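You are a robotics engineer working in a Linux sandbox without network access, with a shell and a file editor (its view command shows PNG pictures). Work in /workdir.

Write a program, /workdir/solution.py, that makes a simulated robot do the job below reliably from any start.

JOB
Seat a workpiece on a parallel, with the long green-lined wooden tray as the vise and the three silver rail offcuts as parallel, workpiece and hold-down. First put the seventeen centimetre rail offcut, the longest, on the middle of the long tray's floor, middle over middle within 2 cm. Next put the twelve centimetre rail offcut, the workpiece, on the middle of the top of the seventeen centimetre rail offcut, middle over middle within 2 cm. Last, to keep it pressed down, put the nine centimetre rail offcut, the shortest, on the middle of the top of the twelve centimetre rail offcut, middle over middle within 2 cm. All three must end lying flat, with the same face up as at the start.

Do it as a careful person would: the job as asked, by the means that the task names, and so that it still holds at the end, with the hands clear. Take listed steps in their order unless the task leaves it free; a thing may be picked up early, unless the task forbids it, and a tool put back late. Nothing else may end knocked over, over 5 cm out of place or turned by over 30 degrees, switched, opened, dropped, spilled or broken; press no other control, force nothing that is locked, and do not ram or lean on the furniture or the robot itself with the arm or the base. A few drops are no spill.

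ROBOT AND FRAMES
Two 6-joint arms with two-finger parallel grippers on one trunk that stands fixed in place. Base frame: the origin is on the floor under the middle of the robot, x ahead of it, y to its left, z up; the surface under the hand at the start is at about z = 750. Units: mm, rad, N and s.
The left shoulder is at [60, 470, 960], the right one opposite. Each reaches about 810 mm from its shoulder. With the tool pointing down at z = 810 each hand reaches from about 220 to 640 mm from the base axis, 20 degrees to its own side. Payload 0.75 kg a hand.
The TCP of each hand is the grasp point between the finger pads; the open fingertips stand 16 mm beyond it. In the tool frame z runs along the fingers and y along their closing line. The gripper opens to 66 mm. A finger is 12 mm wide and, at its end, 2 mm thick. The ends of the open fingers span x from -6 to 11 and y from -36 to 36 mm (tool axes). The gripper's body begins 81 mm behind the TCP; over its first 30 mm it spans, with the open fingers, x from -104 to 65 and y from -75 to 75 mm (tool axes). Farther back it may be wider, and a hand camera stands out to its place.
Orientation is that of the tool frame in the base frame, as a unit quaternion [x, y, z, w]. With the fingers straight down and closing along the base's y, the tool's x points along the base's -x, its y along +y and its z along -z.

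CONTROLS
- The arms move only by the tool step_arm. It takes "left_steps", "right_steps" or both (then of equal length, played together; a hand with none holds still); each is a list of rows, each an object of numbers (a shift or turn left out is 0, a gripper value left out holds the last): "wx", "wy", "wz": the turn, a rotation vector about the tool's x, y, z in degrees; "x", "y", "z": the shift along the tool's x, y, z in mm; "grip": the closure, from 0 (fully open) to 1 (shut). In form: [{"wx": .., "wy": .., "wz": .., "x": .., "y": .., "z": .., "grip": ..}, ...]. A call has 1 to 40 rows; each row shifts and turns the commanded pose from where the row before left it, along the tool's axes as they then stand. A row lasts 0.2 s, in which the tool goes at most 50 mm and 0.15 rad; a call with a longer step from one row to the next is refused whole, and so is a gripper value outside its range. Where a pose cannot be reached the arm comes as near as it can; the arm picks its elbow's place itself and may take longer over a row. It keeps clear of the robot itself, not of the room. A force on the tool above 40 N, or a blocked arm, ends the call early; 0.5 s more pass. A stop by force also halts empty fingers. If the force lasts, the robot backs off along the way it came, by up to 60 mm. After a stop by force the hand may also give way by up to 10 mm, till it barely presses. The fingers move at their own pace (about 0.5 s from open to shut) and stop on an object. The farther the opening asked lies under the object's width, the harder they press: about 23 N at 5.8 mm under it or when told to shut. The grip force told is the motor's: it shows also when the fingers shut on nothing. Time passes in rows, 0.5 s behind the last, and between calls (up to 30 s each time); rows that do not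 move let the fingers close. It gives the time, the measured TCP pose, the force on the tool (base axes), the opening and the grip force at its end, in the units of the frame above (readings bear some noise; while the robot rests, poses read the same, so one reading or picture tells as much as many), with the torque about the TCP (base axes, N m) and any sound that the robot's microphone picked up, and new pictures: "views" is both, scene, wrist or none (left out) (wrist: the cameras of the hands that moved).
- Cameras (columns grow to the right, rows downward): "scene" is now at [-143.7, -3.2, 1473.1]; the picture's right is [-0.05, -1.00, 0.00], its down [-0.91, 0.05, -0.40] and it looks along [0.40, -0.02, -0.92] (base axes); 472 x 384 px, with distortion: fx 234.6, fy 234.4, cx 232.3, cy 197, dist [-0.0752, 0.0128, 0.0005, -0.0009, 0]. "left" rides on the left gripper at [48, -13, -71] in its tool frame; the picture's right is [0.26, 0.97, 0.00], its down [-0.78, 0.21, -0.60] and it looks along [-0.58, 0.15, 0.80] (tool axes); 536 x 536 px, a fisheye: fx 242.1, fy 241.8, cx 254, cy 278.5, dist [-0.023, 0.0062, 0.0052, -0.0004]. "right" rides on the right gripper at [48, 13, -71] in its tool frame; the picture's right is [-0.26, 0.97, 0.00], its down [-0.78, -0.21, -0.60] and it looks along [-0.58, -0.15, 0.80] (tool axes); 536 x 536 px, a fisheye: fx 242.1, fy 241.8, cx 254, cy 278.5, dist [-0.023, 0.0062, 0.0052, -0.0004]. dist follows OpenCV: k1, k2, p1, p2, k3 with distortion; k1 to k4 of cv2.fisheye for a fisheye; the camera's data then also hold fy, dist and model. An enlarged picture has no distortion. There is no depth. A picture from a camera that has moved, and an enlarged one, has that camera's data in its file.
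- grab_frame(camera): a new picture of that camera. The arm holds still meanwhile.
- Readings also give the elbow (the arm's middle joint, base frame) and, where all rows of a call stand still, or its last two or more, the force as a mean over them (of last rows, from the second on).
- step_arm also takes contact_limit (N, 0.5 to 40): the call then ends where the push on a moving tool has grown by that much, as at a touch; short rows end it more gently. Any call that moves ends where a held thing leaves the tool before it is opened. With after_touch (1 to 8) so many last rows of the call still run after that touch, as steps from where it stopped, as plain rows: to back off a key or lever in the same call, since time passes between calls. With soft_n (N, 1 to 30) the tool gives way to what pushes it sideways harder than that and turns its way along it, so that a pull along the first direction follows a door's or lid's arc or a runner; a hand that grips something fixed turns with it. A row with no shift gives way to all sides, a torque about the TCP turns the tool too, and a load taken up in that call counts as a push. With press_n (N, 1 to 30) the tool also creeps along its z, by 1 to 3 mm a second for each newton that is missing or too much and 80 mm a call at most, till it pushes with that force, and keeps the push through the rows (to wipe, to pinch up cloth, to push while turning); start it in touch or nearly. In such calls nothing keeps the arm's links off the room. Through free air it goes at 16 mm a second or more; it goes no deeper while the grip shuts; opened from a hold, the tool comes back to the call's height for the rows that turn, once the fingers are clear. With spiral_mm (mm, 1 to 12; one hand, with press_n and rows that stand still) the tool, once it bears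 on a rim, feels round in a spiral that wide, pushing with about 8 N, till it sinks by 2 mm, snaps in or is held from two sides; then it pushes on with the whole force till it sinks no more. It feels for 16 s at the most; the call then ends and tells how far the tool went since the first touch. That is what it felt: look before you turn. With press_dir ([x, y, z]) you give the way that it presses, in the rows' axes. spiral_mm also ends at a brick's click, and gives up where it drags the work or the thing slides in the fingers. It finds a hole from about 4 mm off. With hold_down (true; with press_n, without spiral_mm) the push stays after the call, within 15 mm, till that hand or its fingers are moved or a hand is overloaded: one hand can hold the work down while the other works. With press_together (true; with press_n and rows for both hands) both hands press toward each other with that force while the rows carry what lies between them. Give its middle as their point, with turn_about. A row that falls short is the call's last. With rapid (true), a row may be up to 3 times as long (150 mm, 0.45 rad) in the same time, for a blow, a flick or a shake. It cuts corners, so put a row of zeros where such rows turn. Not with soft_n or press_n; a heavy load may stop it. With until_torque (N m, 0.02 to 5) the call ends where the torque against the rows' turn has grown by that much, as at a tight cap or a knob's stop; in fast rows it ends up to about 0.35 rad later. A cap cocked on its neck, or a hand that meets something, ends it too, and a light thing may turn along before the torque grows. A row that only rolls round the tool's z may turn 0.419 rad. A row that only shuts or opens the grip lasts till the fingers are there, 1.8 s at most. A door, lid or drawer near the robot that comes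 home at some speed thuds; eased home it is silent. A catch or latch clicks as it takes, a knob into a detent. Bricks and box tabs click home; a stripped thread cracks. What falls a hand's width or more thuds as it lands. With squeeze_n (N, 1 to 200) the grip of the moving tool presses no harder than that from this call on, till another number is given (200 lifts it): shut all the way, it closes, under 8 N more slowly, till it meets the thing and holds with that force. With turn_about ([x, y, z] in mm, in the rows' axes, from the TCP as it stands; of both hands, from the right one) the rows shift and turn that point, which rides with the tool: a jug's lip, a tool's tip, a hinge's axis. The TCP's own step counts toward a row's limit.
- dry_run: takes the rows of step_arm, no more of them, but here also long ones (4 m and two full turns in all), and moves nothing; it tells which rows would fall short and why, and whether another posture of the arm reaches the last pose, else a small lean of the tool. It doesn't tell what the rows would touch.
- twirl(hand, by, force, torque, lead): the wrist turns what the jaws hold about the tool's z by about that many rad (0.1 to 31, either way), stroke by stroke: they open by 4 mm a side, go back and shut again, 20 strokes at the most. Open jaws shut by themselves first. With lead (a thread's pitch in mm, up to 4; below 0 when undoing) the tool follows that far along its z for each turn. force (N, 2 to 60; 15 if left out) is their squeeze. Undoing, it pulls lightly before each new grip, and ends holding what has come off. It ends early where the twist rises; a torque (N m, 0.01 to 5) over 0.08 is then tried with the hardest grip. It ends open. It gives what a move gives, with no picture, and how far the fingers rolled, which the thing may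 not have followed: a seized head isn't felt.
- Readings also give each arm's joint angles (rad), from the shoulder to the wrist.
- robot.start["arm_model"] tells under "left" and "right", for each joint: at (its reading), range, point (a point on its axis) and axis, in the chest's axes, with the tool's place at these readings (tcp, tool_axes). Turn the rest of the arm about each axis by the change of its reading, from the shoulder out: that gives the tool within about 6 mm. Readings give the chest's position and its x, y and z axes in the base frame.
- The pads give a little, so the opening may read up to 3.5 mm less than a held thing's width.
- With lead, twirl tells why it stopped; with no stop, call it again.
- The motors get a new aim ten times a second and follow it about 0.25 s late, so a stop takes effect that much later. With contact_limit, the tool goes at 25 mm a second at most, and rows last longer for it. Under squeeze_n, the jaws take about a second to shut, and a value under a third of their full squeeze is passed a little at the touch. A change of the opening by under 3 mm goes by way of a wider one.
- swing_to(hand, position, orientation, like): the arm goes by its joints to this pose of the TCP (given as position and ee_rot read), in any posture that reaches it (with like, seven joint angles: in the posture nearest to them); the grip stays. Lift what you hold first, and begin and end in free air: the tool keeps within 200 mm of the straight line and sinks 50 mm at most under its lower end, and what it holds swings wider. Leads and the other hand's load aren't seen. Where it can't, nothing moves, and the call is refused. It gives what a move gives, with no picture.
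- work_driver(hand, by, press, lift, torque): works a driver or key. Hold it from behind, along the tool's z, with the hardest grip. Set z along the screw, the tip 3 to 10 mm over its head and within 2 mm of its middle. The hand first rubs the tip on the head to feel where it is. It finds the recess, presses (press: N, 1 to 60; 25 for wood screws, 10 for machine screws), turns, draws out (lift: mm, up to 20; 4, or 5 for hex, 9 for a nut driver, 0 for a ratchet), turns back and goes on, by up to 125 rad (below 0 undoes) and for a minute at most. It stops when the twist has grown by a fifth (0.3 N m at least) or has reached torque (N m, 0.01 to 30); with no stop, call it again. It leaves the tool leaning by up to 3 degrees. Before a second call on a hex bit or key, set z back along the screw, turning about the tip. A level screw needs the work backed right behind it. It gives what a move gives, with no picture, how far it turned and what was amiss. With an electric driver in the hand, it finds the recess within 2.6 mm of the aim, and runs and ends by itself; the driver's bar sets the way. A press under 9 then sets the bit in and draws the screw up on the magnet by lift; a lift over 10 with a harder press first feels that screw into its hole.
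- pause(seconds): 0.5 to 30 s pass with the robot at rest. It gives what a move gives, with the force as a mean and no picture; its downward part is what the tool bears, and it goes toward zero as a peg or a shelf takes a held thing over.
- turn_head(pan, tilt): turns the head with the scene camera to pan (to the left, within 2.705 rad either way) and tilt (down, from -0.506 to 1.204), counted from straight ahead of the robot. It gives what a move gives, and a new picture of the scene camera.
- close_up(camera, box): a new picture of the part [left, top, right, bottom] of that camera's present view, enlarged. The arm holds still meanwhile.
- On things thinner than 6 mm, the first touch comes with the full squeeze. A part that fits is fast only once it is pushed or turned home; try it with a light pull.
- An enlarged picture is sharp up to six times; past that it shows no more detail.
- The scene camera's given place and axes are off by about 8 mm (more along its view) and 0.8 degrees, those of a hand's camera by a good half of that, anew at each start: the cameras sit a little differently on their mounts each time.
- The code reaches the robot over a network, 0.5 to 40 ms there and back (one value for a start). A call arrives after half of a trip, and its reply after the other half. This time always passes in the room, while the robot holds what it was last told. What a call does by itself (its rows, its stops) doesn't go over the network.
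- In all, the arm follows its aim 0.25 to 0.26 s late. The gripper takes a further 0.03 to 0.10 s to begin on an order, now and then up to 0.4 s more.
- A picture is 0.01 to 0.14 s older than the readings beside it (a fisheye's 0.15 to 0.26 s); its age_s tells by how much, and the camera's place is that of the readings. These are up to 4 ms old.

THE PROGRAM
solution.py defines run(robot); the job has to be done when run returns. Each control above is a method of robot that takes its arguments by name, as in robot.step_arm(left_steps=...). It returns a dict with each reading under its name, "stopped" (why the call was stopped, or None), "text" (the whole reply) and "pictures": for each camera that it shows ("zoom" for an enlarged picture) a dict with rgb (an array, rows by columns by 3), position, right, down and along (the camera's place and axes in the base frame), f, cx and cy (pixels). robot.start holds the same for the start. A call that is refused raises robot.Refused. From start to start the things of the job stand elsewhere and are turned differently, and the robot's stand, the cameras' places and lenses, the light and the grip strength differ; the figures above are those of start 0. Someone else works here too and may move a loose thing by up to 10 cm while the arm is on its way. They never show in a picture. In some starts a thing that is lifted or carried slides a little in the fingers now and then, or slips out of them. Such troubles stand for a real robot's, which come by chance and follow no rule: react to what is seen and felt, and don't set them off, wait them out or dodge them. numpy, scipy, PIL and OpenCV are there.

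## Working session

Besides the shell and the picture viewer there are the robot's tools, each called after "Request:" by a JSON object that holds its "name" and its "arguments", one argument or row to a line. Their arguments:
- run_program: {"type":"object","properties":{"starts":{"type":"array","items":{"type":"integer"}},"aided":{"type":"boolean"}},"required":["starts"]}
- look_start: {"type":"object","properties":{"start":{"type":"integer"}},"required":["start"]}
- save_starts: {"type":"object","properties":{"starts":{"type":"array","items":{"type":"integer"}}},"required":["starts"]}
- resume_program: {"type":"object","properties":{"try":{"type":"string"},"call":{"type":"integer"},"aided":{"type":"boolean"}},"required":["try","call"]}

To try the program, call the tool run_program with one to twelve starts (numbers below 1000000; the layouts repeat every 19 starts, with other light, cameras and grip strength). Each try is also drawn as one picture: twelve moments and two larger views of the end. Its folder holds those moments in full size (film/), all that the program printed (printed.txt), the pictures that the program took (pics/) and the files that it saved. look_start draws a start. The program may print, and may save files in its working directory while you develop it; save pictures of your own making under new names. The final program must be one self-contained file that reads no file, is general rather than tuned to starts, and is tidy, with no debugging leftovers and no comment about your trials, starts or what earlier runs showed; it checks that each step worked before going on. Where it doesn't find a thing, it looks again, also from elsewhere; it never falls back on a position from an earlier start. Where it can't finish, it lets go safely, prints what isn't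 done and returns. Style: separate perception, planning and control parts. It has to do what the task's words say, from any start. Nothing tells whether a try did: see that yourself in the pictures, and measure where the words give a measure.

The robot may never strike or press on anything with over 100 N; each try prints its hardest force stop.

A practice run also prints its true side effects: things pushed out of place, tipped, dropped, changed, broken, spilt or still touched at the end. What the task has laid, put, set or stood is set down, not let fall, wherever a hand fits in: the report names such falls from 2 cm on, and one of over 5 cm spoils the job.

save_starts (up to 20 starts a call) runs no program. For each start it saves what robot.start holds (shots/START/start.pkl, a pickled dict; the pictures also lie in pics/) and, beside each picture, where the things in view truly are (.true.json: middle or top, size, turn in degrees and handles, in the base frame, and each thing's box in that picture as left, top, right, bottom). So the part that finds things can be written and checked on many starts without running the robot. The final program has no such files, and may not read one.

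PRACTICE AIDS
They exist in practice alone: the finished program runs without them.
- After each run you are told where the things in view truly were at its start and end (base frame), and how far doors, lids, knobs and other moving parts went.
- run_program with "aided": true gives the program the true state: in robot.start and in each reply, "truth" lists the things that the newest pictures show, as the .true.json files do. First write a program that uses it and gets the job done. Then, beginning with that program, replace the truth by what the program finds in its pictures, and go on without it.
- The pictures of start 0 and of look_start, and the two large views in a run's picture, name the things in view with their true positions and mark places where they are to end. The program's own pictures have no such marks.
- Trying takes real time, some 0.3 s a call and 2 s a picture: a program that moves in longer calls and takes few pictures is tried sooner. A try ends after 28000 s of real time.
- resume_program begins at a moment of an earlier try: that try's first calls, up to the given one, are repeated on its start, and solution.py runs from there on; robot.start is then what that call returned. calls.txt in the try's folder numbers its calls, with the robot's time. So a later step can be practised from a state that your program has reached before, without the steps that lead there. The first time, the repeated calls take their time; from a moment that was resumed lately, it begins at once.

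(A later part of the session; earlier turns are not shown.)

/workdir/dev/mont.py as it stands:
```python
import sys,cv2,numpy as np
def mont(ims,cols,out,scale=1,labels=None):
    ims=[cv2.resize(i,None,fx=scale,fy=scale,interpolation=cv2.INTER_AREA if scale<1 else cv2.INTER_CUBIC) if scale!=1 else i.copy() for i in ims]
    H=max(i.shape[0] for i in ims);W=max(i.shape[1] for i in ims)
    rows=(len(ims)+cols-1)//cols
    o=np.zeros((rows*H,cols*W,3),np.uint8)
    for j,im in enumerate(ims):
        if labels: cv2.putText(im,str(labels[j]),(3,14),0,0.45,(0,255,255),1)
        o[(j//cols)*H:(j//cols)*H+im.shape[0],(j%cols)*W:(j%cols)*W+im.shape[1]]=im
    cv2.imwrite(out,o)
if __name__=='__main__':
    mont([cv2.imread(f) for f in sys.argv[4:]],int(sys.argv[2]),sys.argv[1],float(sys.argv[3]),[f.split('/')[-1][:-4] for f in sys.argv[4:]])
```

Request:
{"name": "run_program", "arguments": {
  "starts": [0],
  "aided": true
}}

```text
start 0: the program ran to its end; ended at 22 s after 52 calls; force stops 0; side effects: none; picture: runs/003_start0/film.png
truly, at the start (base frame, mm): seventeen centimetre rail offcut middle [246.0, 83.0, 763.0], turned 0.0 degrees; capture tray top [373.0, -53.0, 755.0], turned 3.0 degrees; twelve centimetre rail offcut middle [285.0, -267.0, 763.0], turned -90.0 degrees; nine centimetre rail offcut middle [333.0, 343.0, 763.0], turned -90.0 degrees; capture tray middle [373.0, -53.0, 758.0], turned 3.0 degrees; eraser middle [515.0, -135.0, 756.0], turned -15.0 degrees; clock minutes button middle [521.0, -209.0, 771.0], slid to -0.0 (shut 0.0, open 3.0); clock start button middle [521.0, -248.0, 771.0], slid to -0.0 (shut 0.0, open 3.0); score card middle [560.0, -40.0, 750.0], turned -86.0 degrees; clock rocker middle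 [569.0, -270.0, 813.0], turned to -6.0 degrees (shut -6.0, open 6.0); clock reset button middle [521.0, -287.0, 771.0], slid to -0.0 (shut 0.0, open 3.0); chess clock middle [563.0, -270.0, 779.0], turned -90.0 degrees; clock power switch middle [521.0, -335.0, 772.0], slid to 14.0 (shut 0.0, open 14.0); pencil middle [635.0, -40.0, 754.0], turned -96.0 degrees; battery lid middle [610.0, -270.0, 778.0], turned to -0.0 degrees (shut 0.0, open 88.0); sponge middle [550.0, 265.0, 766.0]
truly, at the end (base frame, mm): seventeen centimetre rail offcut middle [246.0, 83.0, 763.0], turned 0.0 degrees; capture tray top [373.0, -53.0, 755.0], turned 3.0 degrees; twelve centimetre rail offcut middle [285.0, -267.0, 763.0], turned -90.0 degrees; nine centimetre rail offcut middle [333.0, 343.0, 763.0], turned -90.0 degrees; clock start button middle [521.0, -248.0, 771.0], slid to -0.0 (shut 0.0, open 3.0); clock reset button middle [521.0, -287.0, 771.0], slid to -0.0 (shut 0.0, open 3.0); clock minutes button middle [521.0, -209.0, 771.0], slid to -0.0 (shut 0.0, open 3.0); clock power switch middle [521.0, -335.0, 772.0], slid to 14.0 (shut 0.0, open 14.0); clock rocker middle [569.0, -270.0, 813.0], turned to -6.0 degrees (shut -6.0, open 6.0); chess clock middle [563.0, -270.0, 779.0], turned -90.0 degrees; eraser middle [515.0, -135.0, 756.0], turned -15.0 degrees; capture tray middle [373.0, -53.0, 758.0], turned 3.0 degrees; score card middle [560.0, -40.0, 750.0], turned -86.0 degrees; pencil middle [635.0, -40.0, 754.0], turned -96.0 degrees; white queen middle [740.0, -170.0, 788.0], turned -90.0 degrees; black queen middle [725.0, -120.0, 788.0], turned -90.0 degrees
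truly, parts that move: clock minutes button slides from 0 (shut) to 3 (open) mm: -0 at the start, -0 to -0 on the way, -0 at the end; clock start button slides from 0 (shut) to 3 (open) mm: -0 at the start, -0 to -0 on the way, -0 at the end; clock rocker turns from -6 (shut) to 6 (open) degrees: -6 at the start, -6 to -6 on the way, -6 at the end; clock reset button slides from 0 (shut) to 3 (open) mm: -0 at the start, -0 to -0 on the way, -0 at the end; clock power switch slides from 0 (shut) to 14 (open) mm: 14 at the start, 14 to 14 on the way, 14 at the end; battery lid turns from 0 (shut) to 88 (open) degrees: -0 at the start, -0 to -0 on the way, -0 at the end; battery lid catch slides from 0 (shut) to 9 (open) mm: 0 at the start, 0 to 0 on the way, 0 at the end
 bad x 250 (row 9: the arm would meet the robot's body; short by 5.0 mm and 0.0 rad; no clear posture reaches the last po
(-70, 772, 180, 0, 0, None) first bad x 195 (row 23: the arm would meet the robot's body; short by 7.0 mm and 0.0 rad; no clear posture reaches the last p
(-70, 772, 45, 0, 0, None) first bad x 230 (row 13: the arm would meet the robot's body; short by 6.0 mm and 0.0 rad; no clear posture reaches the last p
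(-70, 772, 70, 0, 0, None) first bad x 235 (row 13: the arm would meet the robot's body; short by 6.0 mm and 0.0 rad; no clear posture reaches the last p
(-70, 772, 110, 0, 0, None) first bad x 235 (row 13: the arm would meet the robot's body; short by 5.0 mm and 0.0 rad; no clear posture reaches the last p
== go [330, -100, 930] None {'t': 2.7, 'position': [331.2, -99.8, 927.6], 'ee_rot': [0.0, 1.0, -0.005, -0.004], 'wrist_force': [8.8, 10.6, 1.7], 'width': 66.1, 'finger_force': 0.0}
== go [330, -100, 930] None {'t': 6.0, 'position': [330.5, -99.9, 925.6], 'ee_rot': [-0.706, 0.708, -0.001, -0.006], 'wrist_force': [2.9, 2.7, -3.2], 'width': 66.1, 'finger_force': 0.0}
== zoom None {}
== go [400, -100, 930] None {'t': 8.4, 'position': [400.5, -99.2, 938.1], 'ee_rot': [-0.61, 0.616, -0.348, 0.357], 'wrist_force': [1.2, 0.8, 4.9], 'width': 66.1, 'finger_force': 0.0}
== zoom None {}
== go [400, -100, 930] None {'t': 11.7, 'position': [400.1, -99.6, 936.0], 'ee_rot': [0.004, 0.865, 0.004, 0.502], 'wrist_force': [-0.6, 0.7, 2.6], 'width': 66.1, 'finger_force': 0.1}
== zoom None {}
== go [380, -267, 830] None {'t': 14.1, 'position': [378.7, -266.7, 834.2], 'ee_rot': [-0.001, 1.0, 0.006, 0.005], 'wrist_force': [-10.3, -6.1, 1.3], 'width': 66.1, 'finger_force': 0.1}
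== pic None {}
== go [400, -200, 830] None {'t': 15.2, 'position': [398.3, -202.9, 833.3], 'ee_rot': [0.001, 1.0, 0.005, 0.002], 'wrist_force': [-9.6, -8.1, 1.0], 'width': 66.1, 'finger_force': 0.1}
== go [400, -200, 830] None {'t': 18.6, 'position': [400.0, -200.1, 834.1], 'ee_rot': [0.706, 0.708, 0.004, -0.002], 'wrist_force': [-10.0, -8.1, 1.5], 'width': 66.1, 'finger_force': 0.1}
== go [400, -267, 830] None {'t': 20.9, 'position': [398.9, -244.9, 823.3], 'ee_rot': [0.947, 0.321, -0.011, -0.005], 'wrist_force': [12.4, 8.8, -5.6], 'width': 66.1, 'finger_force': 0.0}
== go [330, -267, 815] None {'t': 21.8, 'position': [373.0, -261.2, 823.9], 'ee_rot': [0.944, 0.319, -0.081, 0.014], 'wrist_force': [3.5, 1.9, -0.6], 'width': 66.1, 'finger_force': 0.0}
== pic None {}
== zoom None {}
```

```bash
cd /workdir; grep "first bad" runs/003_start0/printed.txt | cut -c1-110; cd runs/003_start0/pics; ls *.png; python3 ../../../dev/mont.py /workdir/dev/a.png 3 1 $(ls *zoom.png | head -3) $(ls *right.png | tail -2) $(ls *zoom.png | tail -1)
```

```text
(-70, 900, 90, 0, 0, None) first bad x None h
(-70, 860, 90, 0, 0, None) first bad x None h
(-70, 840, 90, 0, 0, None) first bad x 205 (row 19: the arm would meet the robot's body; short by 6.0 mm and 0
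(-70, 820, 90, 0, 0, None) first bad x 215 (row 17: the arm would meet the robot's body; short by 4.0 mm and 0
(-70, 800, 90, 0, 0, None) first bad x 225 (row 15: the arm would meet the robot's body; short by 4.0 mm and 0
(-70, 785, 90, 0, 0, None) first bad x 230 (row 14: the arm would meet the robot's body; short by 3.0 mm and 0
(-70, 770, 90, 0, 0, None) first bad x 230 (row 14: the arm would meet the robot's body; short by 5.0 mm and 0
(-70, 772, 90, 0, 5, None) first bad x 225 (row 15: the arm would meet the robot's body; short by 5.0 mm and 0
(-70, 772, 90, 0, 10, None) first bad x 220 (row 16: the arm would meet the robot's body; short by 6.0 mm and 
(-70, 772, 90, 0, 15, None) first bad x 215 (row 17: the arm would meet the robot's body; short by 6.0 mm and 
(-70, 772, 90, 0, 20, None) first bad x 210 (row 18: the arm would meet the robot's body; short by 7.0 mm and 
(-70, 772, 90, 0, 25, None) first bad x 210 (row 18: the arm would meet the robot's body; short by 3.0 mm and 
(-70, 772, 90, 0, 30, None) first bad x 210 (row 18: the arm would meet the robot's body; short by 3.0 mm and 
(-70, 772, 90, 0, 40, None) first bad x 205 (row 19: the arm would meet the robot's body; short by 7.0 mm and 
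(-70, 772, 90, 0, 0, 0.5) first bad x 230 (row 14: the arm would meet the robot's body; short by 5.0 mm and 0.
(-70, 772, -90, 0, 0, None) first bad x 230 (row 14: the arm would meet the robot's body; short by 4.0 mm and 
(-70, 772, -90, 0, 15, None) first bad x 215 (row 17: the arm would meet the robot's body; short by 6.0 mm and
(-70, 772, 90, 10, 0, None) first bad x 230 (row 14: the arm would meet the robot's body; short by 6.0 mm and 
(-70, 772, 90, 20, 0, None) first bad x 230 (row 14: the arm would meet the robot's body; short by 6.0 mm and 
(-70, 772, 90, 30, 0, None) first bad x 245 (row 11: the arm would meet the robot's body; short by 3.0 mm and 
(-70, 772, 90, -20, 0, None) first bad x 230 (row 14: the arm would meet the robot's body; short by 5.0 mm and
(-70, 772, 90, 20, 15, None) first bad x 220 (row 16: the arm would meet the robot's body; short by 4.0 mm and
(-200, 772, 90, 0, 0, None) first bad x 230 (row 14: the arm would meet the robot's body; short by 5.0 mm and 
(-300, 772, 90, 0, 0, None) first bad x 230 (row 14: the arm would meet the robot's body; short by 5.0 mm and 
(-400, 772, 90, 0, 0, None) first bad x 230 (row 14: the arm would meet the robot's body; short by 6.0 mm and 
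(50, 772, 90, 0, 0, None) first bad x 230 (row 14: the arm would meet the robot's body; short by 5.0 mm and 0.
(-200, 772, 0, 0, 0, None) first bad x 195 (row 20: the arm would meet the robot's body; short by 8.0 mm and 0
(-200, 772, 0, 15, 0, None) first bad x 245 (row 10: the arm would meet the robot's body; short by 7.0 mm and 
(-300, 772, 0, 0, 0, None) first bad x 200 (row 19: the arm would meet the robot's body; short by 3.0 mm and 0
(-300, 772, 0, 15, 0, None) first bad x 245 (row 10: the arm would meet the robot's body; short by 7.0 mm and 
(-400, 772, 0, 0, 0, None) first bad x 200 (row 19: the arm would meet the robot's body; short by 3.0 mm and 0
(-400, 772, 0, 15, 0, None) first bad x 250 (row 9: the arm would meet the robot's body; short by 5.0 mm and 0
(-70, 772, 180, 0, 0, None) first bad x 195 (row 23: the arm would meet the robot's body; short by 7.0 mm and 
(-70, 772, 45, 0, 0, None) first bad x 230 (row 13: the arm would meet the robot's body; short by 6.0 mm and 0
(-70, 772, 70, 0, 0, None) first bad x 235 (row 13: the arm would meet the robot's body; short by 6.0 mm and 0
(-70, 772, 110, 0, 0, None) first bad x 235 (row 13: the arm would meet the robot's body; short by 5.0 mm and 
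000_left.png
000_right.png
000_scene.png
037_scene.png
040_zoom.png
043_zoom.png
045_zoom.png
048_right.png
054_right.png
055_zoom.png
```

View /workdir/dev/a.png

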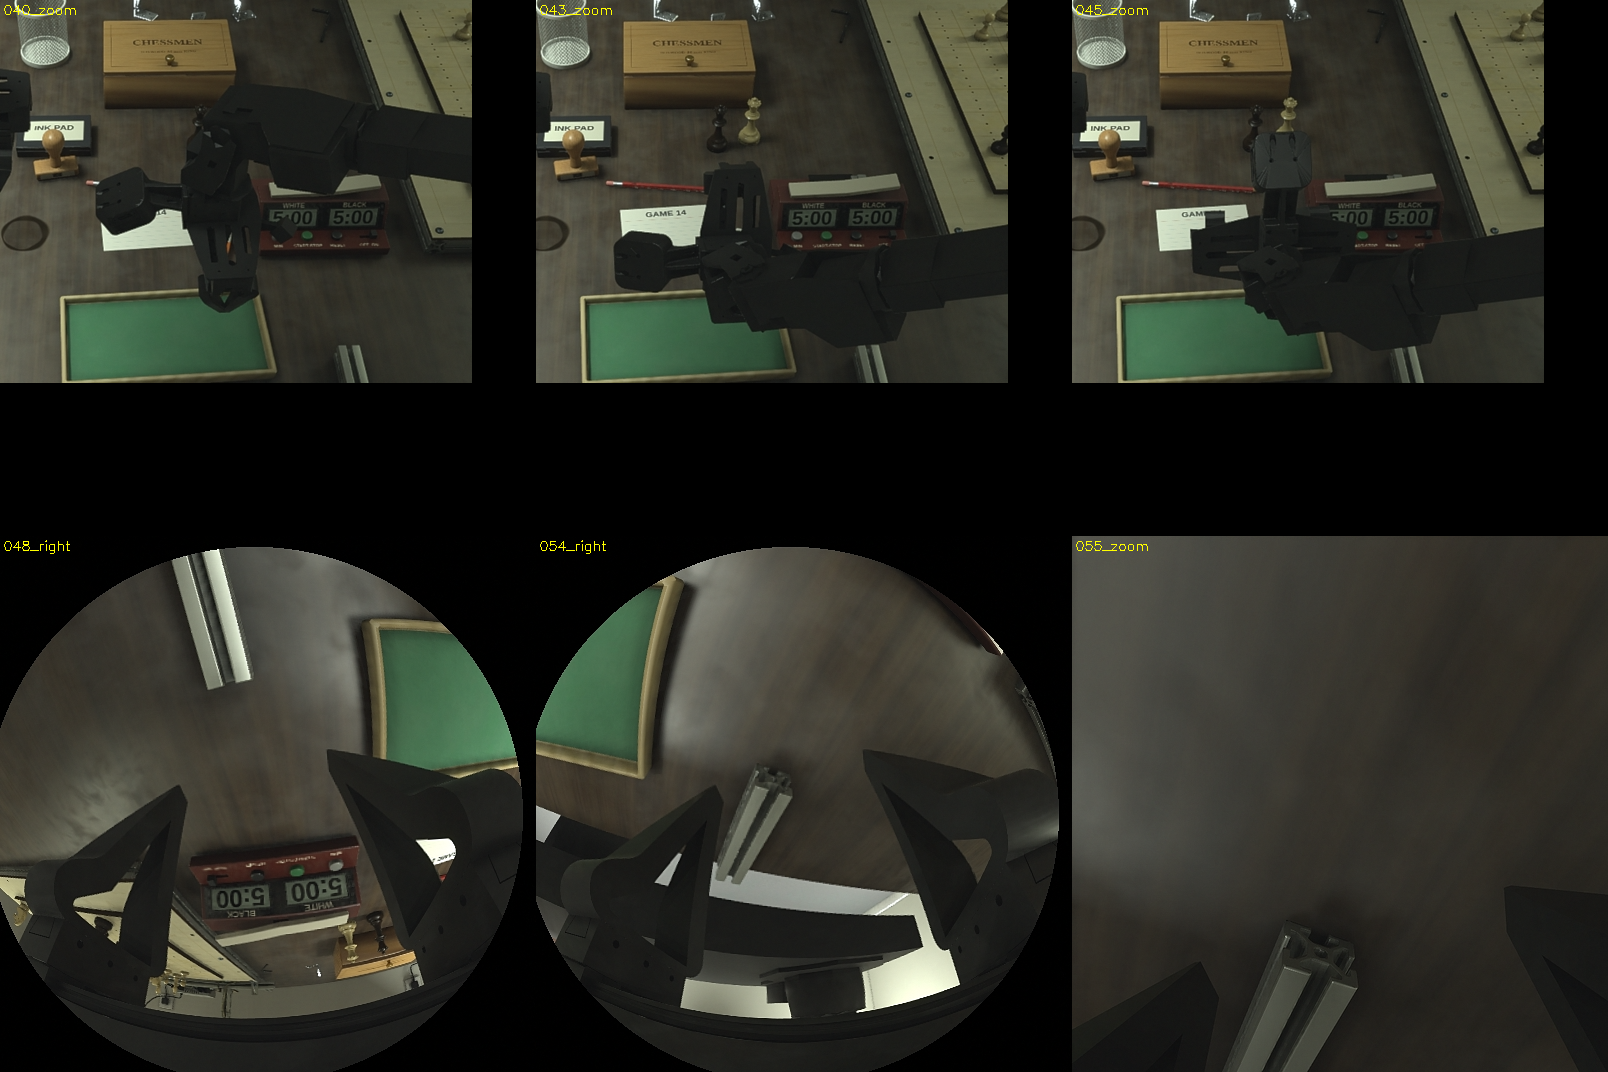

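```bash
cd /workdir; cat > solution.py <<'E'
import os, sys, time, pickle, re
import numpy as np
from scipy.spatial.transform import Rotation as Rot

LOG=[]
def rec(tag, r):
    LOG.append((tag, r)); 
    print('==',tag, r.get('stopped'), {k[6:] if k!='t' else k:v for k,v in r.items() if k in('t','right_position','right_ee_rot','right_wrist_force','right_width','right_finger_force')})
    return r
def down(yaw,pitch=0,lean=0):
    return Rot.from_euler('y',lean,degrees=True)*Rot.from_euler('z',yaw,degrees=True)*Rot.from_euler('y',-pitch,degrees=True)*Rot.from_quat([0,1,0,0])
def rows(p0,R0,p1,R1,step=30,turn=0.12):
    p0=np.array(p0,float);p1=np.array(p1,float)
    rv=(R0.inv()*R1).as_rotvec()
    n=int(max(1,np.ceil(np.linalg.norm(p1-p0)/step-1e-6),np.ceil(np.linalg.norm(rv)/turn)))
    out=[];R=R0
    for i in range(n):
        d=R.inv().apply((p1-p0)/n); w=np.degrees(rv/n)
        out.append(dict(x=d[0],y=d[1],z=d[2],wx=w[0],wy=w[1],wz=w[2])); R=R*Rot.from_rotvec(rv/n)
    return out
def run(robot):
    s=rec('start',robot.start)
    p=np.array(s['right_position']);R=Rot.from_quat(s['right_ee_rot'])
    def probe(y,z,yaw,pitch,lean,grip=None):
        R1=down(yaw,pitch,lean)
        a=rows(p,R,[260,y,z],R1,400,1)
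        b=rows([260,y,z],R1,[160,y,z],R1,4)
        t=robot.dry_run(right_steps=a+b)['text']
        m=re.search(r'row (\d+)',t); sh=re.search(r'short by ([\d.]+)',t)
        print((y,z,yaw,pitch,lean,grip),'limit x',260-4*(int(m.group(1))-len(a))+float(sh.group(1)) if m else None)
    def go(p1,R1,step=30,**k):
        nonlocal p,R
        r=rec(f'go {p1}',robot.step_arm(right_steps=rows(p,R,p1,R1,step),**k)); p,R=np.array(p1,float),R1
    def grip(g,**k): return rec(f'grip {g}',robot.step_arm(right_steps=[dict(grip=g)],**k))
    def pic(): rec('pic',robot.grab_frame(camera='right'))
    for g in (0.4,1.0):
        grip(g)
        for lean in (0,10,15,20,25,30): probe(-70,772,90,0,lean,g)
        probe(-70,780,90,0,20,g); probe(-70,790,90,0,0,g); probe(-70,790,0,0,0,g)
        if g==1: pic()
    grip(0)
    robot.turn_head(pan=0.0,tilt=0.95)
    c=[t for t in s['truth'] if t['name'].startswith('twelve')][0]['centre']
    x,y=c[:2]
    go([x,y,900],down(0)); pic()
    go([x,y,830],down(0)); pic()
    grip(0.2)
    go([x,y,800],down(0)); pic()
    go([x,y,778],down(0),10,contact_limit=12); pic()
    r=grip(1); print(r['text']); pic()
    go([x,y,820],down(0),10); pic()
    rec('pause',robot.pause(seconds=1))
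    rec('zoom',robot.close_up(camera='right',box=[100,20,400,400]))
    t=[t for t in s['truth'] if t['name'].startswith('capture')][0]['top']
    go([x,y,850],down(0)); 
    go([t[0],t[1],850],down(90)); pic()
    go([t[0],t[1],810],down(90)); pic()
    rec('zoom',robot.close_up(camera='scene',box=[180,130,300,250]))
    for z in (795,790,785,780,775,770,765):
        go([t[0],t[1],z],down(90))
    pic()
    grip(0); pic()
    go([t[0],t[1],850],down(90),15); pic()
    go([t[0],t[1],850],down(90,20),15); pic()
    go([t[0],t[1],800],down(90,20),15); pic()
    pickle.dump(LOG,open('log.pkl','wb'))
E
```

```text
(no output)
```

Request:
{"name": "run_program", "arguments": {
  "starts": [0],
  "aided": true
}}

```text
start 0: the program ran to its end; ended at 31 s after 60 calls; force stops 0; side effects: none; picture: runs/004_start0/film.png
truly, at the start (base frame, mm): seventeen centimetre rail offcut middle [246.0, 83.0, 763.0], turned 0.0 degrees; capture tray top [373.0, -53.0, 755.0], turned 3.0 degrees; twelve centimetre rail offcut middle [285.0, -267.0, 763.0], turned -90.0 degrees; nine centimetre rail offcut middle [333.0, 343.0, 763.0], turned -90.0 degrees; capture tray middle [373.0, -53.0, 758.0], turned 3.0 degrees; eraser middle [515.0, -135.0, 756.0], turned -15.0 degrees; clock minutes button middle [521.0, -209.0, 771.0], slid to -0.0 (shut 0.0, open 3.0); clock start button middle [521.0, -248.0, 771.0], slid to -0.0 (shut 0.0, open 3.0); score card middle [560.0, -40.0, 750.0], turned -86.0 degrees; clock rocker middle [569.0, -270.0, 813.0], turned to -6.0 degrees (shut -6.0, open 6.0); clock reset button middle [521.0, -287.0, 771.0], slid to -0.0 (shut 0.0, open 3.0); chess clock middle [563.0, -270.0, 779.0], turned -90.0 degrees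; clock power switch middle [521.0, -335.0, 772.0], slid to 14.0 (shut 0.0, open 14.0); pencil middle [635.0, -40.0, 754.0], turned -96.0 degrees; battery lid middle [610.0, -270.0, 778.0], turned to -0.0 degrees (shut 0.0, open 88.0); sponge middle [550.0, 265.0, 766.0]
truly, at the end (base frame, mm): seventeen centimetre rail offcut middle [246.0, 83.0, 763.0], turned 0.0 degrees; capture tray top [373.0, -53.0, 755.0], turned 3.0 degrees; twelve centimetre rail offcut middle [380.0, -50.0, 768.0], turned 2.0 degrees; nine centimetre rail offcut middle [333.0, 343.0, 763.0], turned -90.0 degrees; capture tray middle [373.0, -53.0, 758.0], turned 3.0 degrees; eraser middle [515.0, -135.0, 756.0], turned -15.0 degrees; score card middle [560.0, -40.0, 750.0], turned -86.0 degrees; clock minutes button middle [521.0, -209.0, 771.0], slid to -0.0 (shut 0.0, open 3.0); clock start button middle [521.0, -248.0, 771.0], slid to -0.0 (shut 0.0, open 3.0); pencil middle [635.0, -40.0, 754.0], turned -96.0 degrees; clock reset button middle [521.0, -287.0, 771.0], slid to -0.0 (shut 0.0, open 3.0); chess clock middle [563.0, -270.0, 779.0], turned -90.0 degrees; clock power switch middle [521.0, -335.0, 772.0], slid to 14.0 (shut 0.0, open 14.0); rubber stamp middle [670.0, 90.0, 789.0], turned -80.0 degrees; black queen middle [725.0, -120.0, 788.0], turned -90.0 degrees; sponge middle [550.0, 265.0, 766.0]
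truly, parts that move: clock minutes button slides from 0 (shut) to 3 (open) mm: -0 at the start, -0 to -0 on the way, -0 at the end; clock start button slides from 0 (shut) to 3 (open) mm: -0 at the start, -0 to -0 on the way, -0 at the end; clock rocker turns from -6 (shut) to 6 (open) degrees: -6 at the start, -6 to -6 on the way, -6 at the end; clock reset button slides from 0 (shut) to 3 (open) mm: -0 at the start, -0 to -0 on the way, -0 at the end; clock power switch slides from 0 (shut) to 14 (open) mm: 14 at the start, 14 to 14 on the way, 14 at the end; battery lid turns from 0 (shut) to 88 (open) degrees: -0 at the start, -0 to -0 on the way, -0 at the end; kitchen scale tare button slides from 0 (shut) to 2 (open) mm: -0 at the start, -0 to -0 on the way, -0 at the end
, -54.7, 854.2], 'ee_rot': [-0.705, 0.709, 0.0, 0.004], 'wrist_force': [-11.1, -15.0, -0.8], 'width': 24.5, 'finger_force': 22.8}
== pic None {}
== go [373.0, -53.0, 810] None {'t': 19.7, 'position': [374.1, -51.3, 818.7], 'ee_rot': [-0.706, 0.708, 0.0, 0.005], 'wrist_force': [2.0, 2.7, 3.9], 'width': 24.8, 'finger_force': 22.8}
== pic None {}
== zoom None {}
== go [373.0, -53.0, 795] None {'t': 20.5, 'position': [373.9, -51.1, 803.8], 'ee_rot': [-0.706, 0.708, 0.001, 0.006], 'wrist_force': [1.8, 2.7, 3.9], 'width': 24.8, 'finger_force': 22.3}
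== go [373.0, -53.0, 790] None {'t': 21.2, 'position': [374.1, -51.0, 797.3], 'ee_rot': [-0.706, 0.708, 0.0, 0.005], 'wrist_force': [-0.2, 0.4, 4.2], 'width': 24.8, 'finger_force': 22.8}
== go [373.0, -53.0, 785] None {'t': 21.9, 'position': [374.8, -49.9, 794.9], 'ee_rot': [-0.706, 0.708, 0.0, 0.008], 'wrist_force': [-0.7, 0.1, 6.1], 'width': 25.0, 'finger_force': 23.1}
== go [373.0, -53.0, 780] None {'t': 22.6, 'position': [375.0, -49.9, 793.7], 'ee_rot': [-0.706, 0.708, 0.001, 0.008], 'wrist_force': [-3.7, -5.2, 12.2], 'width': 24.6, 'finger_force': 22.8}
== go [373.0, -53.0, 775] None {'t': 23.4, 'position': [376.2, -48.7, 793.2], 'ee_rot': [-0.706, 0.708, 0.001, 0.012], 'wrist_force': [-0.8, -1.6, 14.5], 'width': 24.7, 'finger_force': 23.0}
== go [373.0, -53.0, 770] None {'t': 24.1, 'position': [377.2, -47.4, 792.4], 'ee_rot': [-0.706, 0.708, 0.001, 0.016], 'wrist_force': [-0.9, 0.6, 18.7], 'width': 24.8, 'finger_force': 23.3}
== go [373.0, -53.0, 765] None {'t': 24.8, 'position': [378.0, -46.3, 791.1], 'ee_rot': [-0.707, 0.707, 0.001, 0.02], 'wrist_force': [-1.9, -2.3, 21.5], 'width': 24.9, 'finger_force': 23.0}
== pic None {}
== grip 0 None {'t': 26.3, 'position': [376.3, -49.7, 775.9], 'ee_rot': [-0.706, 0.708, 0.0, 0.011], 'wrist_force': [-5.5, -7.6, 8.6], 'width': 65.5, 'finger_force': 0.0}
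== pic None {}
== go [373.0, -53.0, 850] None {'t': 28.0, 'position': [371.7, -56.6, 833.2], 'ee_rot': [-0.706, 0.708, -0.004, -0.017], 'wrist_force': [1.0, 0.2, -7.5], 'width': 65.8, 'finger_force': 0.0}
== pic None {}
== go [373.0, -53.0, 850] None {'t': 29.2, 'position': [371.0, -53.5, 837.8], 'ee_rot': [-0.698, 0.698, 0.12, 0.109], 'wrist_force': [11.7, 13.6, -4.6], 'width': 65.8, 'finger_force': 0.0}
== pic None {}
== go [373.0, -53.0, 800] None {'t': 30.6, 'position': [374.7, -50.5, 809.9], 'ee_rot': [0.698, -0.694, -0.123, -0.129], 'wrist_force': [1.9, 2.3, 5.3], 'width': 65.8, 'finger_force': 0.1}
== pic None {}
```

```bash
cd /workdir; grep -v "^left\|^chest\|^head\|== pic" runs/004_start0/printed.txt | cut -c1-200 | head -48; cd runs/004_start0/pics; ls *.png | tr '\n' ' '; python3 ../../../dev/mont.py /workdir/dev/a.png 4 0.75 $(ls *right.png *zoom.png | tail -n +2)
```

```text
== start None {'t': 0.0, 'position': [341.2, -92.8, 990.6], 'ee_rot': [0.0, 1.0, -0.004, -0.004], 'wrist_force': [0.3, 0.4, -0.1], 'width': 66.1, 'finger_force': 0.1}
== grip 0.4 None {'t': 0.9, 'position': [341.6, -93.0, 990.6], 'ee_rot': [0.0, 1.0, -0.005, -0.004], 'wrist_force': [2.5, 2.0, 1.3], 'width': 39.9, 'finger_force': 0.0}
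(-70, 772, 90, 0, 0, 0.4) limit x 222.0
(-70, 772, 90, 0, 10, 0.4) limit x 213.0
(-70, 772, 90, 0, 15, 0.4) limit x 210.0
(-70, 772, 90, 0, 20, 0.4) limit x 205.0
(-70, 772, 90, 0, 25, 0.4) limit x 202.0
(-70, 772, 90, 0, 30, 0.4) limit x 203.0
(-70, 780, 90, 0, 20, 0.4) limit x 206.0
(-70, 790, 90, 0, 0, 0.4) limit x 220.0
(-70, 790, 0, 0, 0, 0.4) limit x 195.0
== grip 1.0 None {'t': 2.0, 'position': [341.3, -93.3, 990.6], 'ee_rot': [0.0, 1.0, -0.006, -0.004], 'wrist_force': [-5.2, -5.8, -4.3], 'width': 0.1, 'finger_force': 18.1}
(-70, 772, 90, 0, 0, 1.0) limit x 201.0
(-70, 772, 90, 0, 10, 1.0) limit x 191.0
(-70, 772, 90, 0, 15, 1.0) limit x 189.0
(-70, 772, 90, 0, 20, 1.0) limit x 185.0
(-70, 772, 90, 0, 25, 1.0) limit x 181.0
(-70, 772, 90, 0, 30, 1.0) limit x 183.0
(-70, 780, 90, 0, 20, 1.0) limit x 186.0
(-70, 790, 90, 0, 0, 1.0) limit x 199.0
(-70, 790, 0, 0, 0, 1.0) limit x 194.0
== grip 0 None {'t': 3.2, 'position': [341.5, -93.3, 990.7], 'ee_rot': [0.0, 1.0, -0.005, -0.004], 'wrist_force': [-1.2, -3.3, 0.1], 'width': 65.7, 'finger_force': 0.0}
== go [285.0, -267.0, 900] None {'t': 6.3, 'position': [284.8, -264.4, 898.1], 'ee_rot': [-0.002, 1.0, -0.003, -0.004], 'wrist_force': [8.4, 9.7, -1.5], 'width': 65.7, 'finger_force': 0.0}
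== go [285.0, -267.0, 830] None {'t': 7.4, 'position': [286.6, -264.2, 837.9], 'ee_rot': [-0.002, 1.0, 0.008, 0.006], 'wrist_force': [1.3, 1.7, 6.6], 'width': 65.7, 'finger_force': 0.0}
== grip 0.2 None {'t': 8.4, 'position': [286.4, -264.5, 836.0], 'ee_rot': [-0.002, 1.0, 0.007, 0.005], 'wrist_force': [0.3, 0.6, 5.0], 'width': 52.9, 'finger_force': 0.2}
== go [285.0, -267.0, 800] None {'t': 9.1, 'position': [288.4, -262.7, 807.6], 'ee_rot': [-0.002, 1.0, 0.007, 0.005], 'wrist_force': [1.4, 1.4, 7.2], 'width': 52.9, 'finger_force': 0.1}
== go [285.0, -267.0, 778] None {'t': 10.5, 'position': [288.0, -262.5, 785.1], 'ee_rot': [-0.002, 1.0, 0.007, 0.004], 'wrist_force': [2.5, 1.3, 6.3], 'width': 52.9, 'finger_force': 0.0}
== grip 1 None {'t': 11.4, 'position': [288.2, -262.9, 784.7], 'ee_rot': [0.002, 1.0, 0.009, 0.005], 'wrist_force': [3.7, 3.2, 11.4], 'width': 24.6, 'finger_force': 23.7}
t: 11.4
right_position: [288.2, -262.9, 784.7]
right_ee_rot: [0.002, 1.0, 0.009, 0.005]
right_wrist_force: [3.7, 3.2, 11.4]
right_mean force: [2.87, 2.3, 9.08]
right_wrist_torque: [-0.32, 0.27, 0.02]
right_width: 24.6
right_finger_force: 23.7
right_joint angles: [0.733, 0.269, 0.0, 2.279, 0.012, 0.574, 0.724]
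right_elbow: [160.2, -378.4, 1231.9]
right joints allow a turn about the tool's z of: [2.269, -3.665]
== go [285.0, -267.0, 820] None {'t': 13.0, 'position': [280.5, -270.3, 813.8], 'ee_rot': [0.0, 1.0, -0.004, -0.008], 'wrist_force': [-0.1, -0.2, -11.0], 'width': 24.5, 'finger_force': 22.6}
== pause None {'t': 14.5, 'position': [280.8, -270.0, 814.3], 'ee_rot': [0.0, 1.0, -0.003, -0.008], 'wrist_force': [1.5, 1.3, -11.2], 'width': 24.5, 'finger_force': 23.5}
== zoom None {}
== go [285.0, -267.0, 850] None {'t': 15.3, 'position': [281.6, -269.5, 842.3], 'ee_rot': [0.0, 1.0, -0.004, -0.008], 'wrist_force': [-0.3, -0.4, -10.4], 'width': 24.5, 'finger_force': 22.6}
== go [373.0, -53.0, 850] None {'t': 18.8, 'position': [372.0, -54.7, 854.2], 'ee_rot': [-0.705, 0.709, 0.0, 0.004], 'wrist_force': [-11.1, -15.0, -0.8], 'width': 24.5, 'finger_force': 22.8}
== go [373.0, -53.0, 810] None {'t': 19.7, 'position': [374.1, -51.3, 818.7], 'ee_rot': [-0.706, 0.708, 0.0, 0.005], 'wrist_force': [2.0, 2.7, 3.9], 'width': 24.8, 'finger_force': 22.8}
== zoom None {}
== go [373.0, -53.0, 795] None {'t': 20.5, 'position': [373.9, -51.1, 803.8], 'ee_rot': [-0.706, 0.708, 0.001, 0.006], 'wrist_force': [1.8, 2.7, 3.9], 'width': 24.8, 'finger_force': 22.3}
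== go [373.0, -53.0, 790] None {'t': 21.2, 'position': [374.1, -51.0, 797.3], 'ee_rot': [-0.706, 0.708, 0.0, 0.005], 'wrist_force': [-0.2, 0.4, 4.2], 'width': 24.8, 'finger_force': 22.8}
000_left.png 000_right.png 000_scene.png 021_right.png 023_scene.png 025_right.png 027_right.png 030_right.png 033_right.png 035_right.png 037_right.png 039_zoom.png 043_right.png 045_right.png 046_zoom.png 055_right.png 057_right.png 059_right.png 062_right.png 064_right.png 
```

View /workdir/dev/a.png

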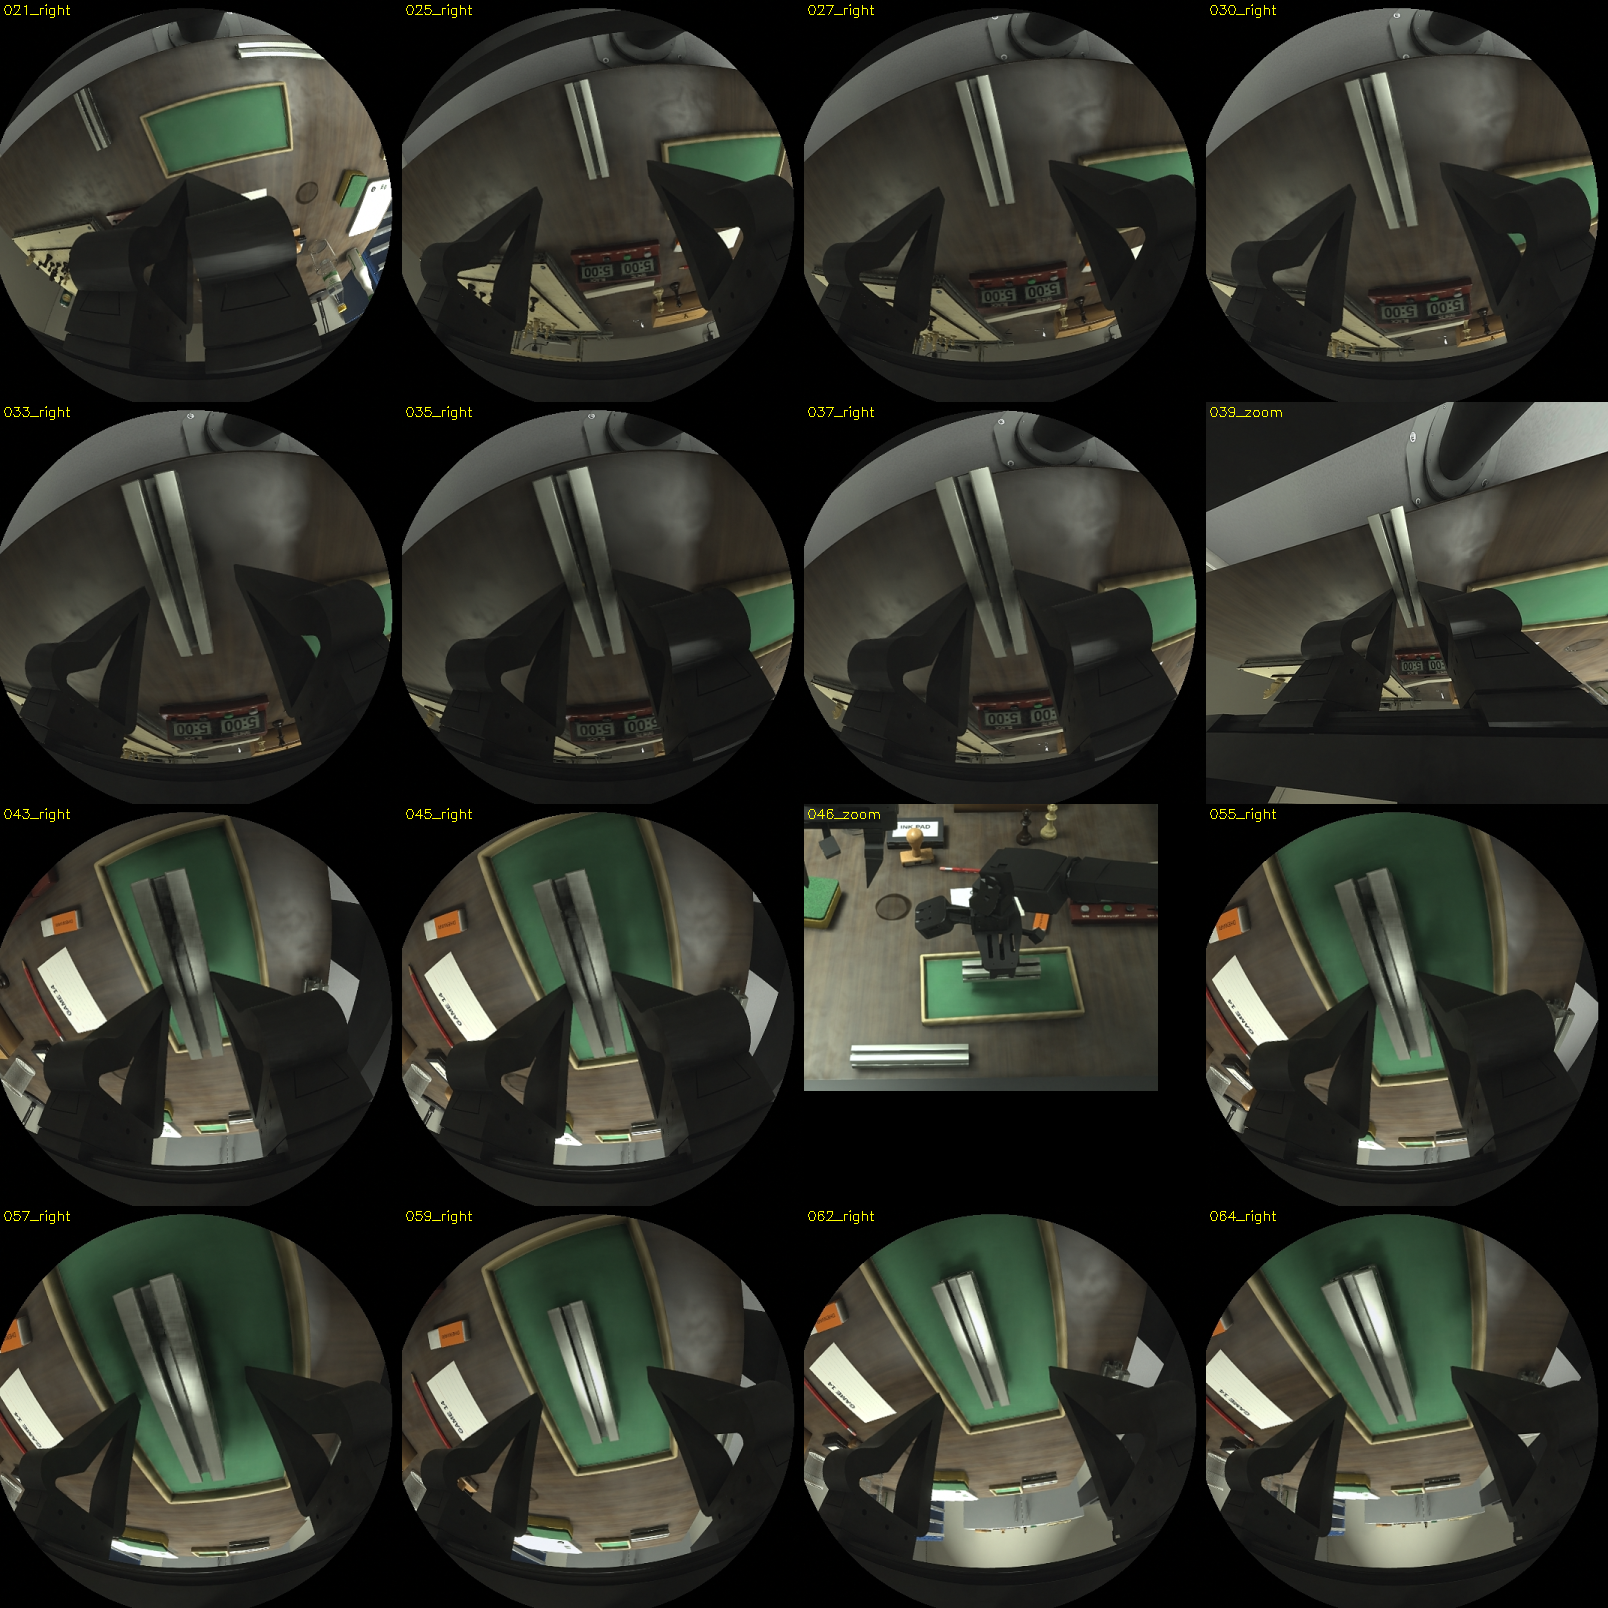

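```bash
cd /workdir; cat > dev/cam.py <<'E'
import numpy as np, cv2, pickle
from scipy.spatial.transform import Rotation as Rot
from scipy.optimize import least_squares
from scipy.ndimage import map_coordinates
class Cam:
    def __init__(s,p):
        s.rgb=p['rgb'];s.pos=np.array(p['position'],float)
        R=np.stack([p['right'],p['down'],p['along']],1);u,_,v=np.linalg.svd(R);s.R=u@v
        s.f=np.array([p['f'],p.get('fy',p['f'])]);s.c=np.array([p['cx'],p['cy']]);s.dist=p.get('dist');s.model=p.get('model')
    def proj(s,P,pos=None,R=None):
        pos=s.pos if pos is None else pos;R=s.R if R is None else R
        q=(np.asarray(P,float)-pos)@R
        if s.model=='fisheye':
            r=np.hypot(q[...,0],q[...,1])+1e-9;t=np.arctan2(r,q[...,2]);k=s.dist;t2=t*t
            d=t*(1+t2*(k[0]+t2*(k[1]+t2*(k[2]+t2*k[3]))))
            return q[...,:2]*(d/r)[...,None]*s.f+s.c
        x=q[...,0]/q[...,2];y=q[...,1]/q[...,2]
        if s.model=='radial':
            k1,k2,p1,p2,k3=s.dist;r2=x*x+y*y;g=1+r2*(k1+r2*(k2+r2*k3))
            x,y=x*g+2*p1*x*y+p2*(r2+2*x*x),y*g+p1*(r2+2*y*y)+2*p2*x*y
        return np.stack([x,y],-1)*s.f+s.c
    def ray(s,uv):
        m=(np.asarray(uv,float)-s.c)/s.f
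        if s.model=='fisheye':
            d=np.linalg.norm(m,axis=-1);t=d.copy();k=s.dist
            for _ in range(10):t2=t*t;t=d/(1+t2*(k[0]+t2*(k[1]+t2*(k[2]+t2*k[3]))))
            return np.concatenate([m*(np.sin(t)/d)[...,None],np.cos(t)[...,None]],-1)
        q=np.concatenate([m,np.ones(m.shape[:-1]+(1,))],-1);return q/np.linalg.norm(q,axis=-1,keepdims=True)
def fit_tray(c,tray,out=None):
    im=cv2.GaussianBlur(c.rgb.astype(np.float32),(0,0),0.8)
    g=(im[...,1]-im[...,0])/(im[...,1]+im[...,0]+20)
    m=(g>0.13).astype(np.uint8)
    n,lab,st,_=cv2.connectedComponentsWithStats(m)
    keep=[i for i in range(1,n) if st[i,4]>1500]
    m=np.isin(lab,keep).astype(np.uint8)
    cs=np.concatenate([x[:,0] for x in cv2.findContours(m,cv2.RETR_LIST,cv2.CHAIN_APPROX_NONE)[0]]).astype(float)
    sm=cv2.GaussianBlur(m.astype(np.float32),(0,0),2)
    gx=cv2.Sobel(sm,-1,1,0);gy=cv2.Sobel(sm,-1,0,1)
    nn=-np.stack([gx[cs[:,1].astype(int),cs[:,0].astype(int)],gy[cs[:,1].astype(int),cs[:,0].astype(int)]],1);nn/=np.linalg.norm(nn,axis=1,keepdims=True)+1e-9
    o=cs+nn*4
    col=np.stack([map_coordinates(im[...,k],o[:,::-1].T,order=1) for k in range(3)],1)
    ok=((col[:,0]-col[:,2])/(col[:,0]+col[:,2]+10)>0.17)
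    pts=cs[ok]+0.5*nn[ok]
    rays=c.ray(pts);T=Rot.from_euler('z',tray['yaw'],degrees=True).as_matrix();C=np.array(tray['top'],float)
    def res(x):
        R=Rot.from_rotvec(x[3:]).as_matrix()@c.R;p=(c.pos+x[:3]-C)@T;d=rays@R.T@T
        rs=[]
        for ax,h in((0,57),(1,117)):
            for sg in(1,-1):
                z=0 if sg*p[ax]<h else 10
                a=np.zeros(3);a[ax]=sg*h;a[2]=z;e=np.zeros(3);e[1-ax]=1
                nrm=np.cross(a-p,e);nrm/=np.linalg.norm(nrm);rs.append(d@nrm*c.f[0])
        rs=np.array(rs);return np.concatenate([rs[np.abs(rs).argmin(0),np.arange(len(d))],x[:3]/10,x[3:]/0.1])
    x=np.zeros(6)
    for sc in(20,5,1.): x=least_squares(res,x,loss='cauchy',f_scale=sc,x_scale=[1,1,1,.01,.01,.01]).x
    return x,np.median(np.abs(res(x))),len(pts)
if __name__=='__main__':
    np.set_printoptions(precision=1,suppress=True,linewidth=200)
    for run in('002','004'):
        L=pickle.load(open(f'/workdir/runs/{run}_start0/log.pkl','rb'))
        tray=[t for t in L[0][1]['truth'] if t['name']=='capture tray' and 'top' in t][0]
        for tag,r in L:
            if 'right_position' in r:last=r
            for k,p in r.get('pictures',{}).items():
                c=Cam(p)
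                try:x,e,n=fit_tray(c,tray)
                except Exception as ex:continue
                if n<350:continue
                tcp=np.array(last[('left' if k=='left' else 'right')+'_position'])
                d=x[:3]+Rot.from_rotvec(x[3:]).apply(tcp-c.pos)-(tcp-c.pos)
                print(run,k,c.pos,'dcam',x[:3],'dtcp',d,'rot',np.degrees(x[3:]),round(e,2),n,np.array(last['right_joint angles']))
E
python3 dev/cam.py
```

```text
002 right [ 293.6  -79.3 1061.6] dcam [-2.8  7.5  1.9] dtcp [0.7 4.5 5.1] rot [-2.7 -2.9  0.3] 0.25 377 [0.9 0.4 0.  1.2 0.  1.5 0.9]
002 left [ 276.   131.3 1126.4] dcam [-6.4 -3.4  8. ] dtcp [-5.  -1.7  9.3] rot [ 0.9 -1.3  0.6] 0.26 351 [0.9 0.4 0.  1.2 0.  1.5 0.9]
002 right [ 360.8 -101.1  974.1] dcam [-1.3  3.2  5.2] dtcp [1.6 0.4 4. ] rot [-2.4 -2.9  0.8] 0.24 565 [ 0.9  0.6  0.   1.1  0.   1.4 -0.6]
002 right [362.5 -98.9 916.4] dcam [-1.7  2.4  4.2] dtcp [0.7 0.1 3.1] rot [-2.2 -2.8  1.3] 0.23 647 [ 0.9  0.7  0.   1.2  0.   1.2 -0.6]
004 right [ 293.6  -79.3 1061.6] dcam [-2.8  7.5  1.9] dtcp [0.7 4.5 5.1] rot [-2.7 -2.9  0.3] 0.25 377 [0.9 0.4 0.  1.2 0.  1.5 0.9]
004 left [ 276.   131.3 1126.4] dcam [-6.4 -3.4  8. ] dtcp [-5.  -1.7  9.3] rot [ 0.9 -1.3  0.6] 0.26 351 [0.9 0.4 0.  1.2 0.  1.5 0.9]
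004 right [ 293.8  -79.5 1061.8] dcam [-3.5  8.   1.6] dtcp [0.2 4.9 4.9] rot [-2.7 -3.   0.3] 0.25 368 [0.9 0.4 0.  1.2 0.  1.5 0.9]
004 right [ 360.  -101.9  905.4] dcam [-1.9  1.6 -0.6] dtcp [ 0.6 -0.7 -1.6] rot [-2.1 -2.8  1.4] 0.21 482 [ 0.9  0.7  0.   1.2 -0.   1.2 -0.6]
004 right [ 359.4 -121.6  889.6] dcam [-1.7  0.   2.1] dtcp [-1.7 -2.  -0.5] rot [-2.6 -2.5  2. ] 0.22 373 [ 0.8  0.6  0.   1.5  0.3  0.8 -0.9]
```

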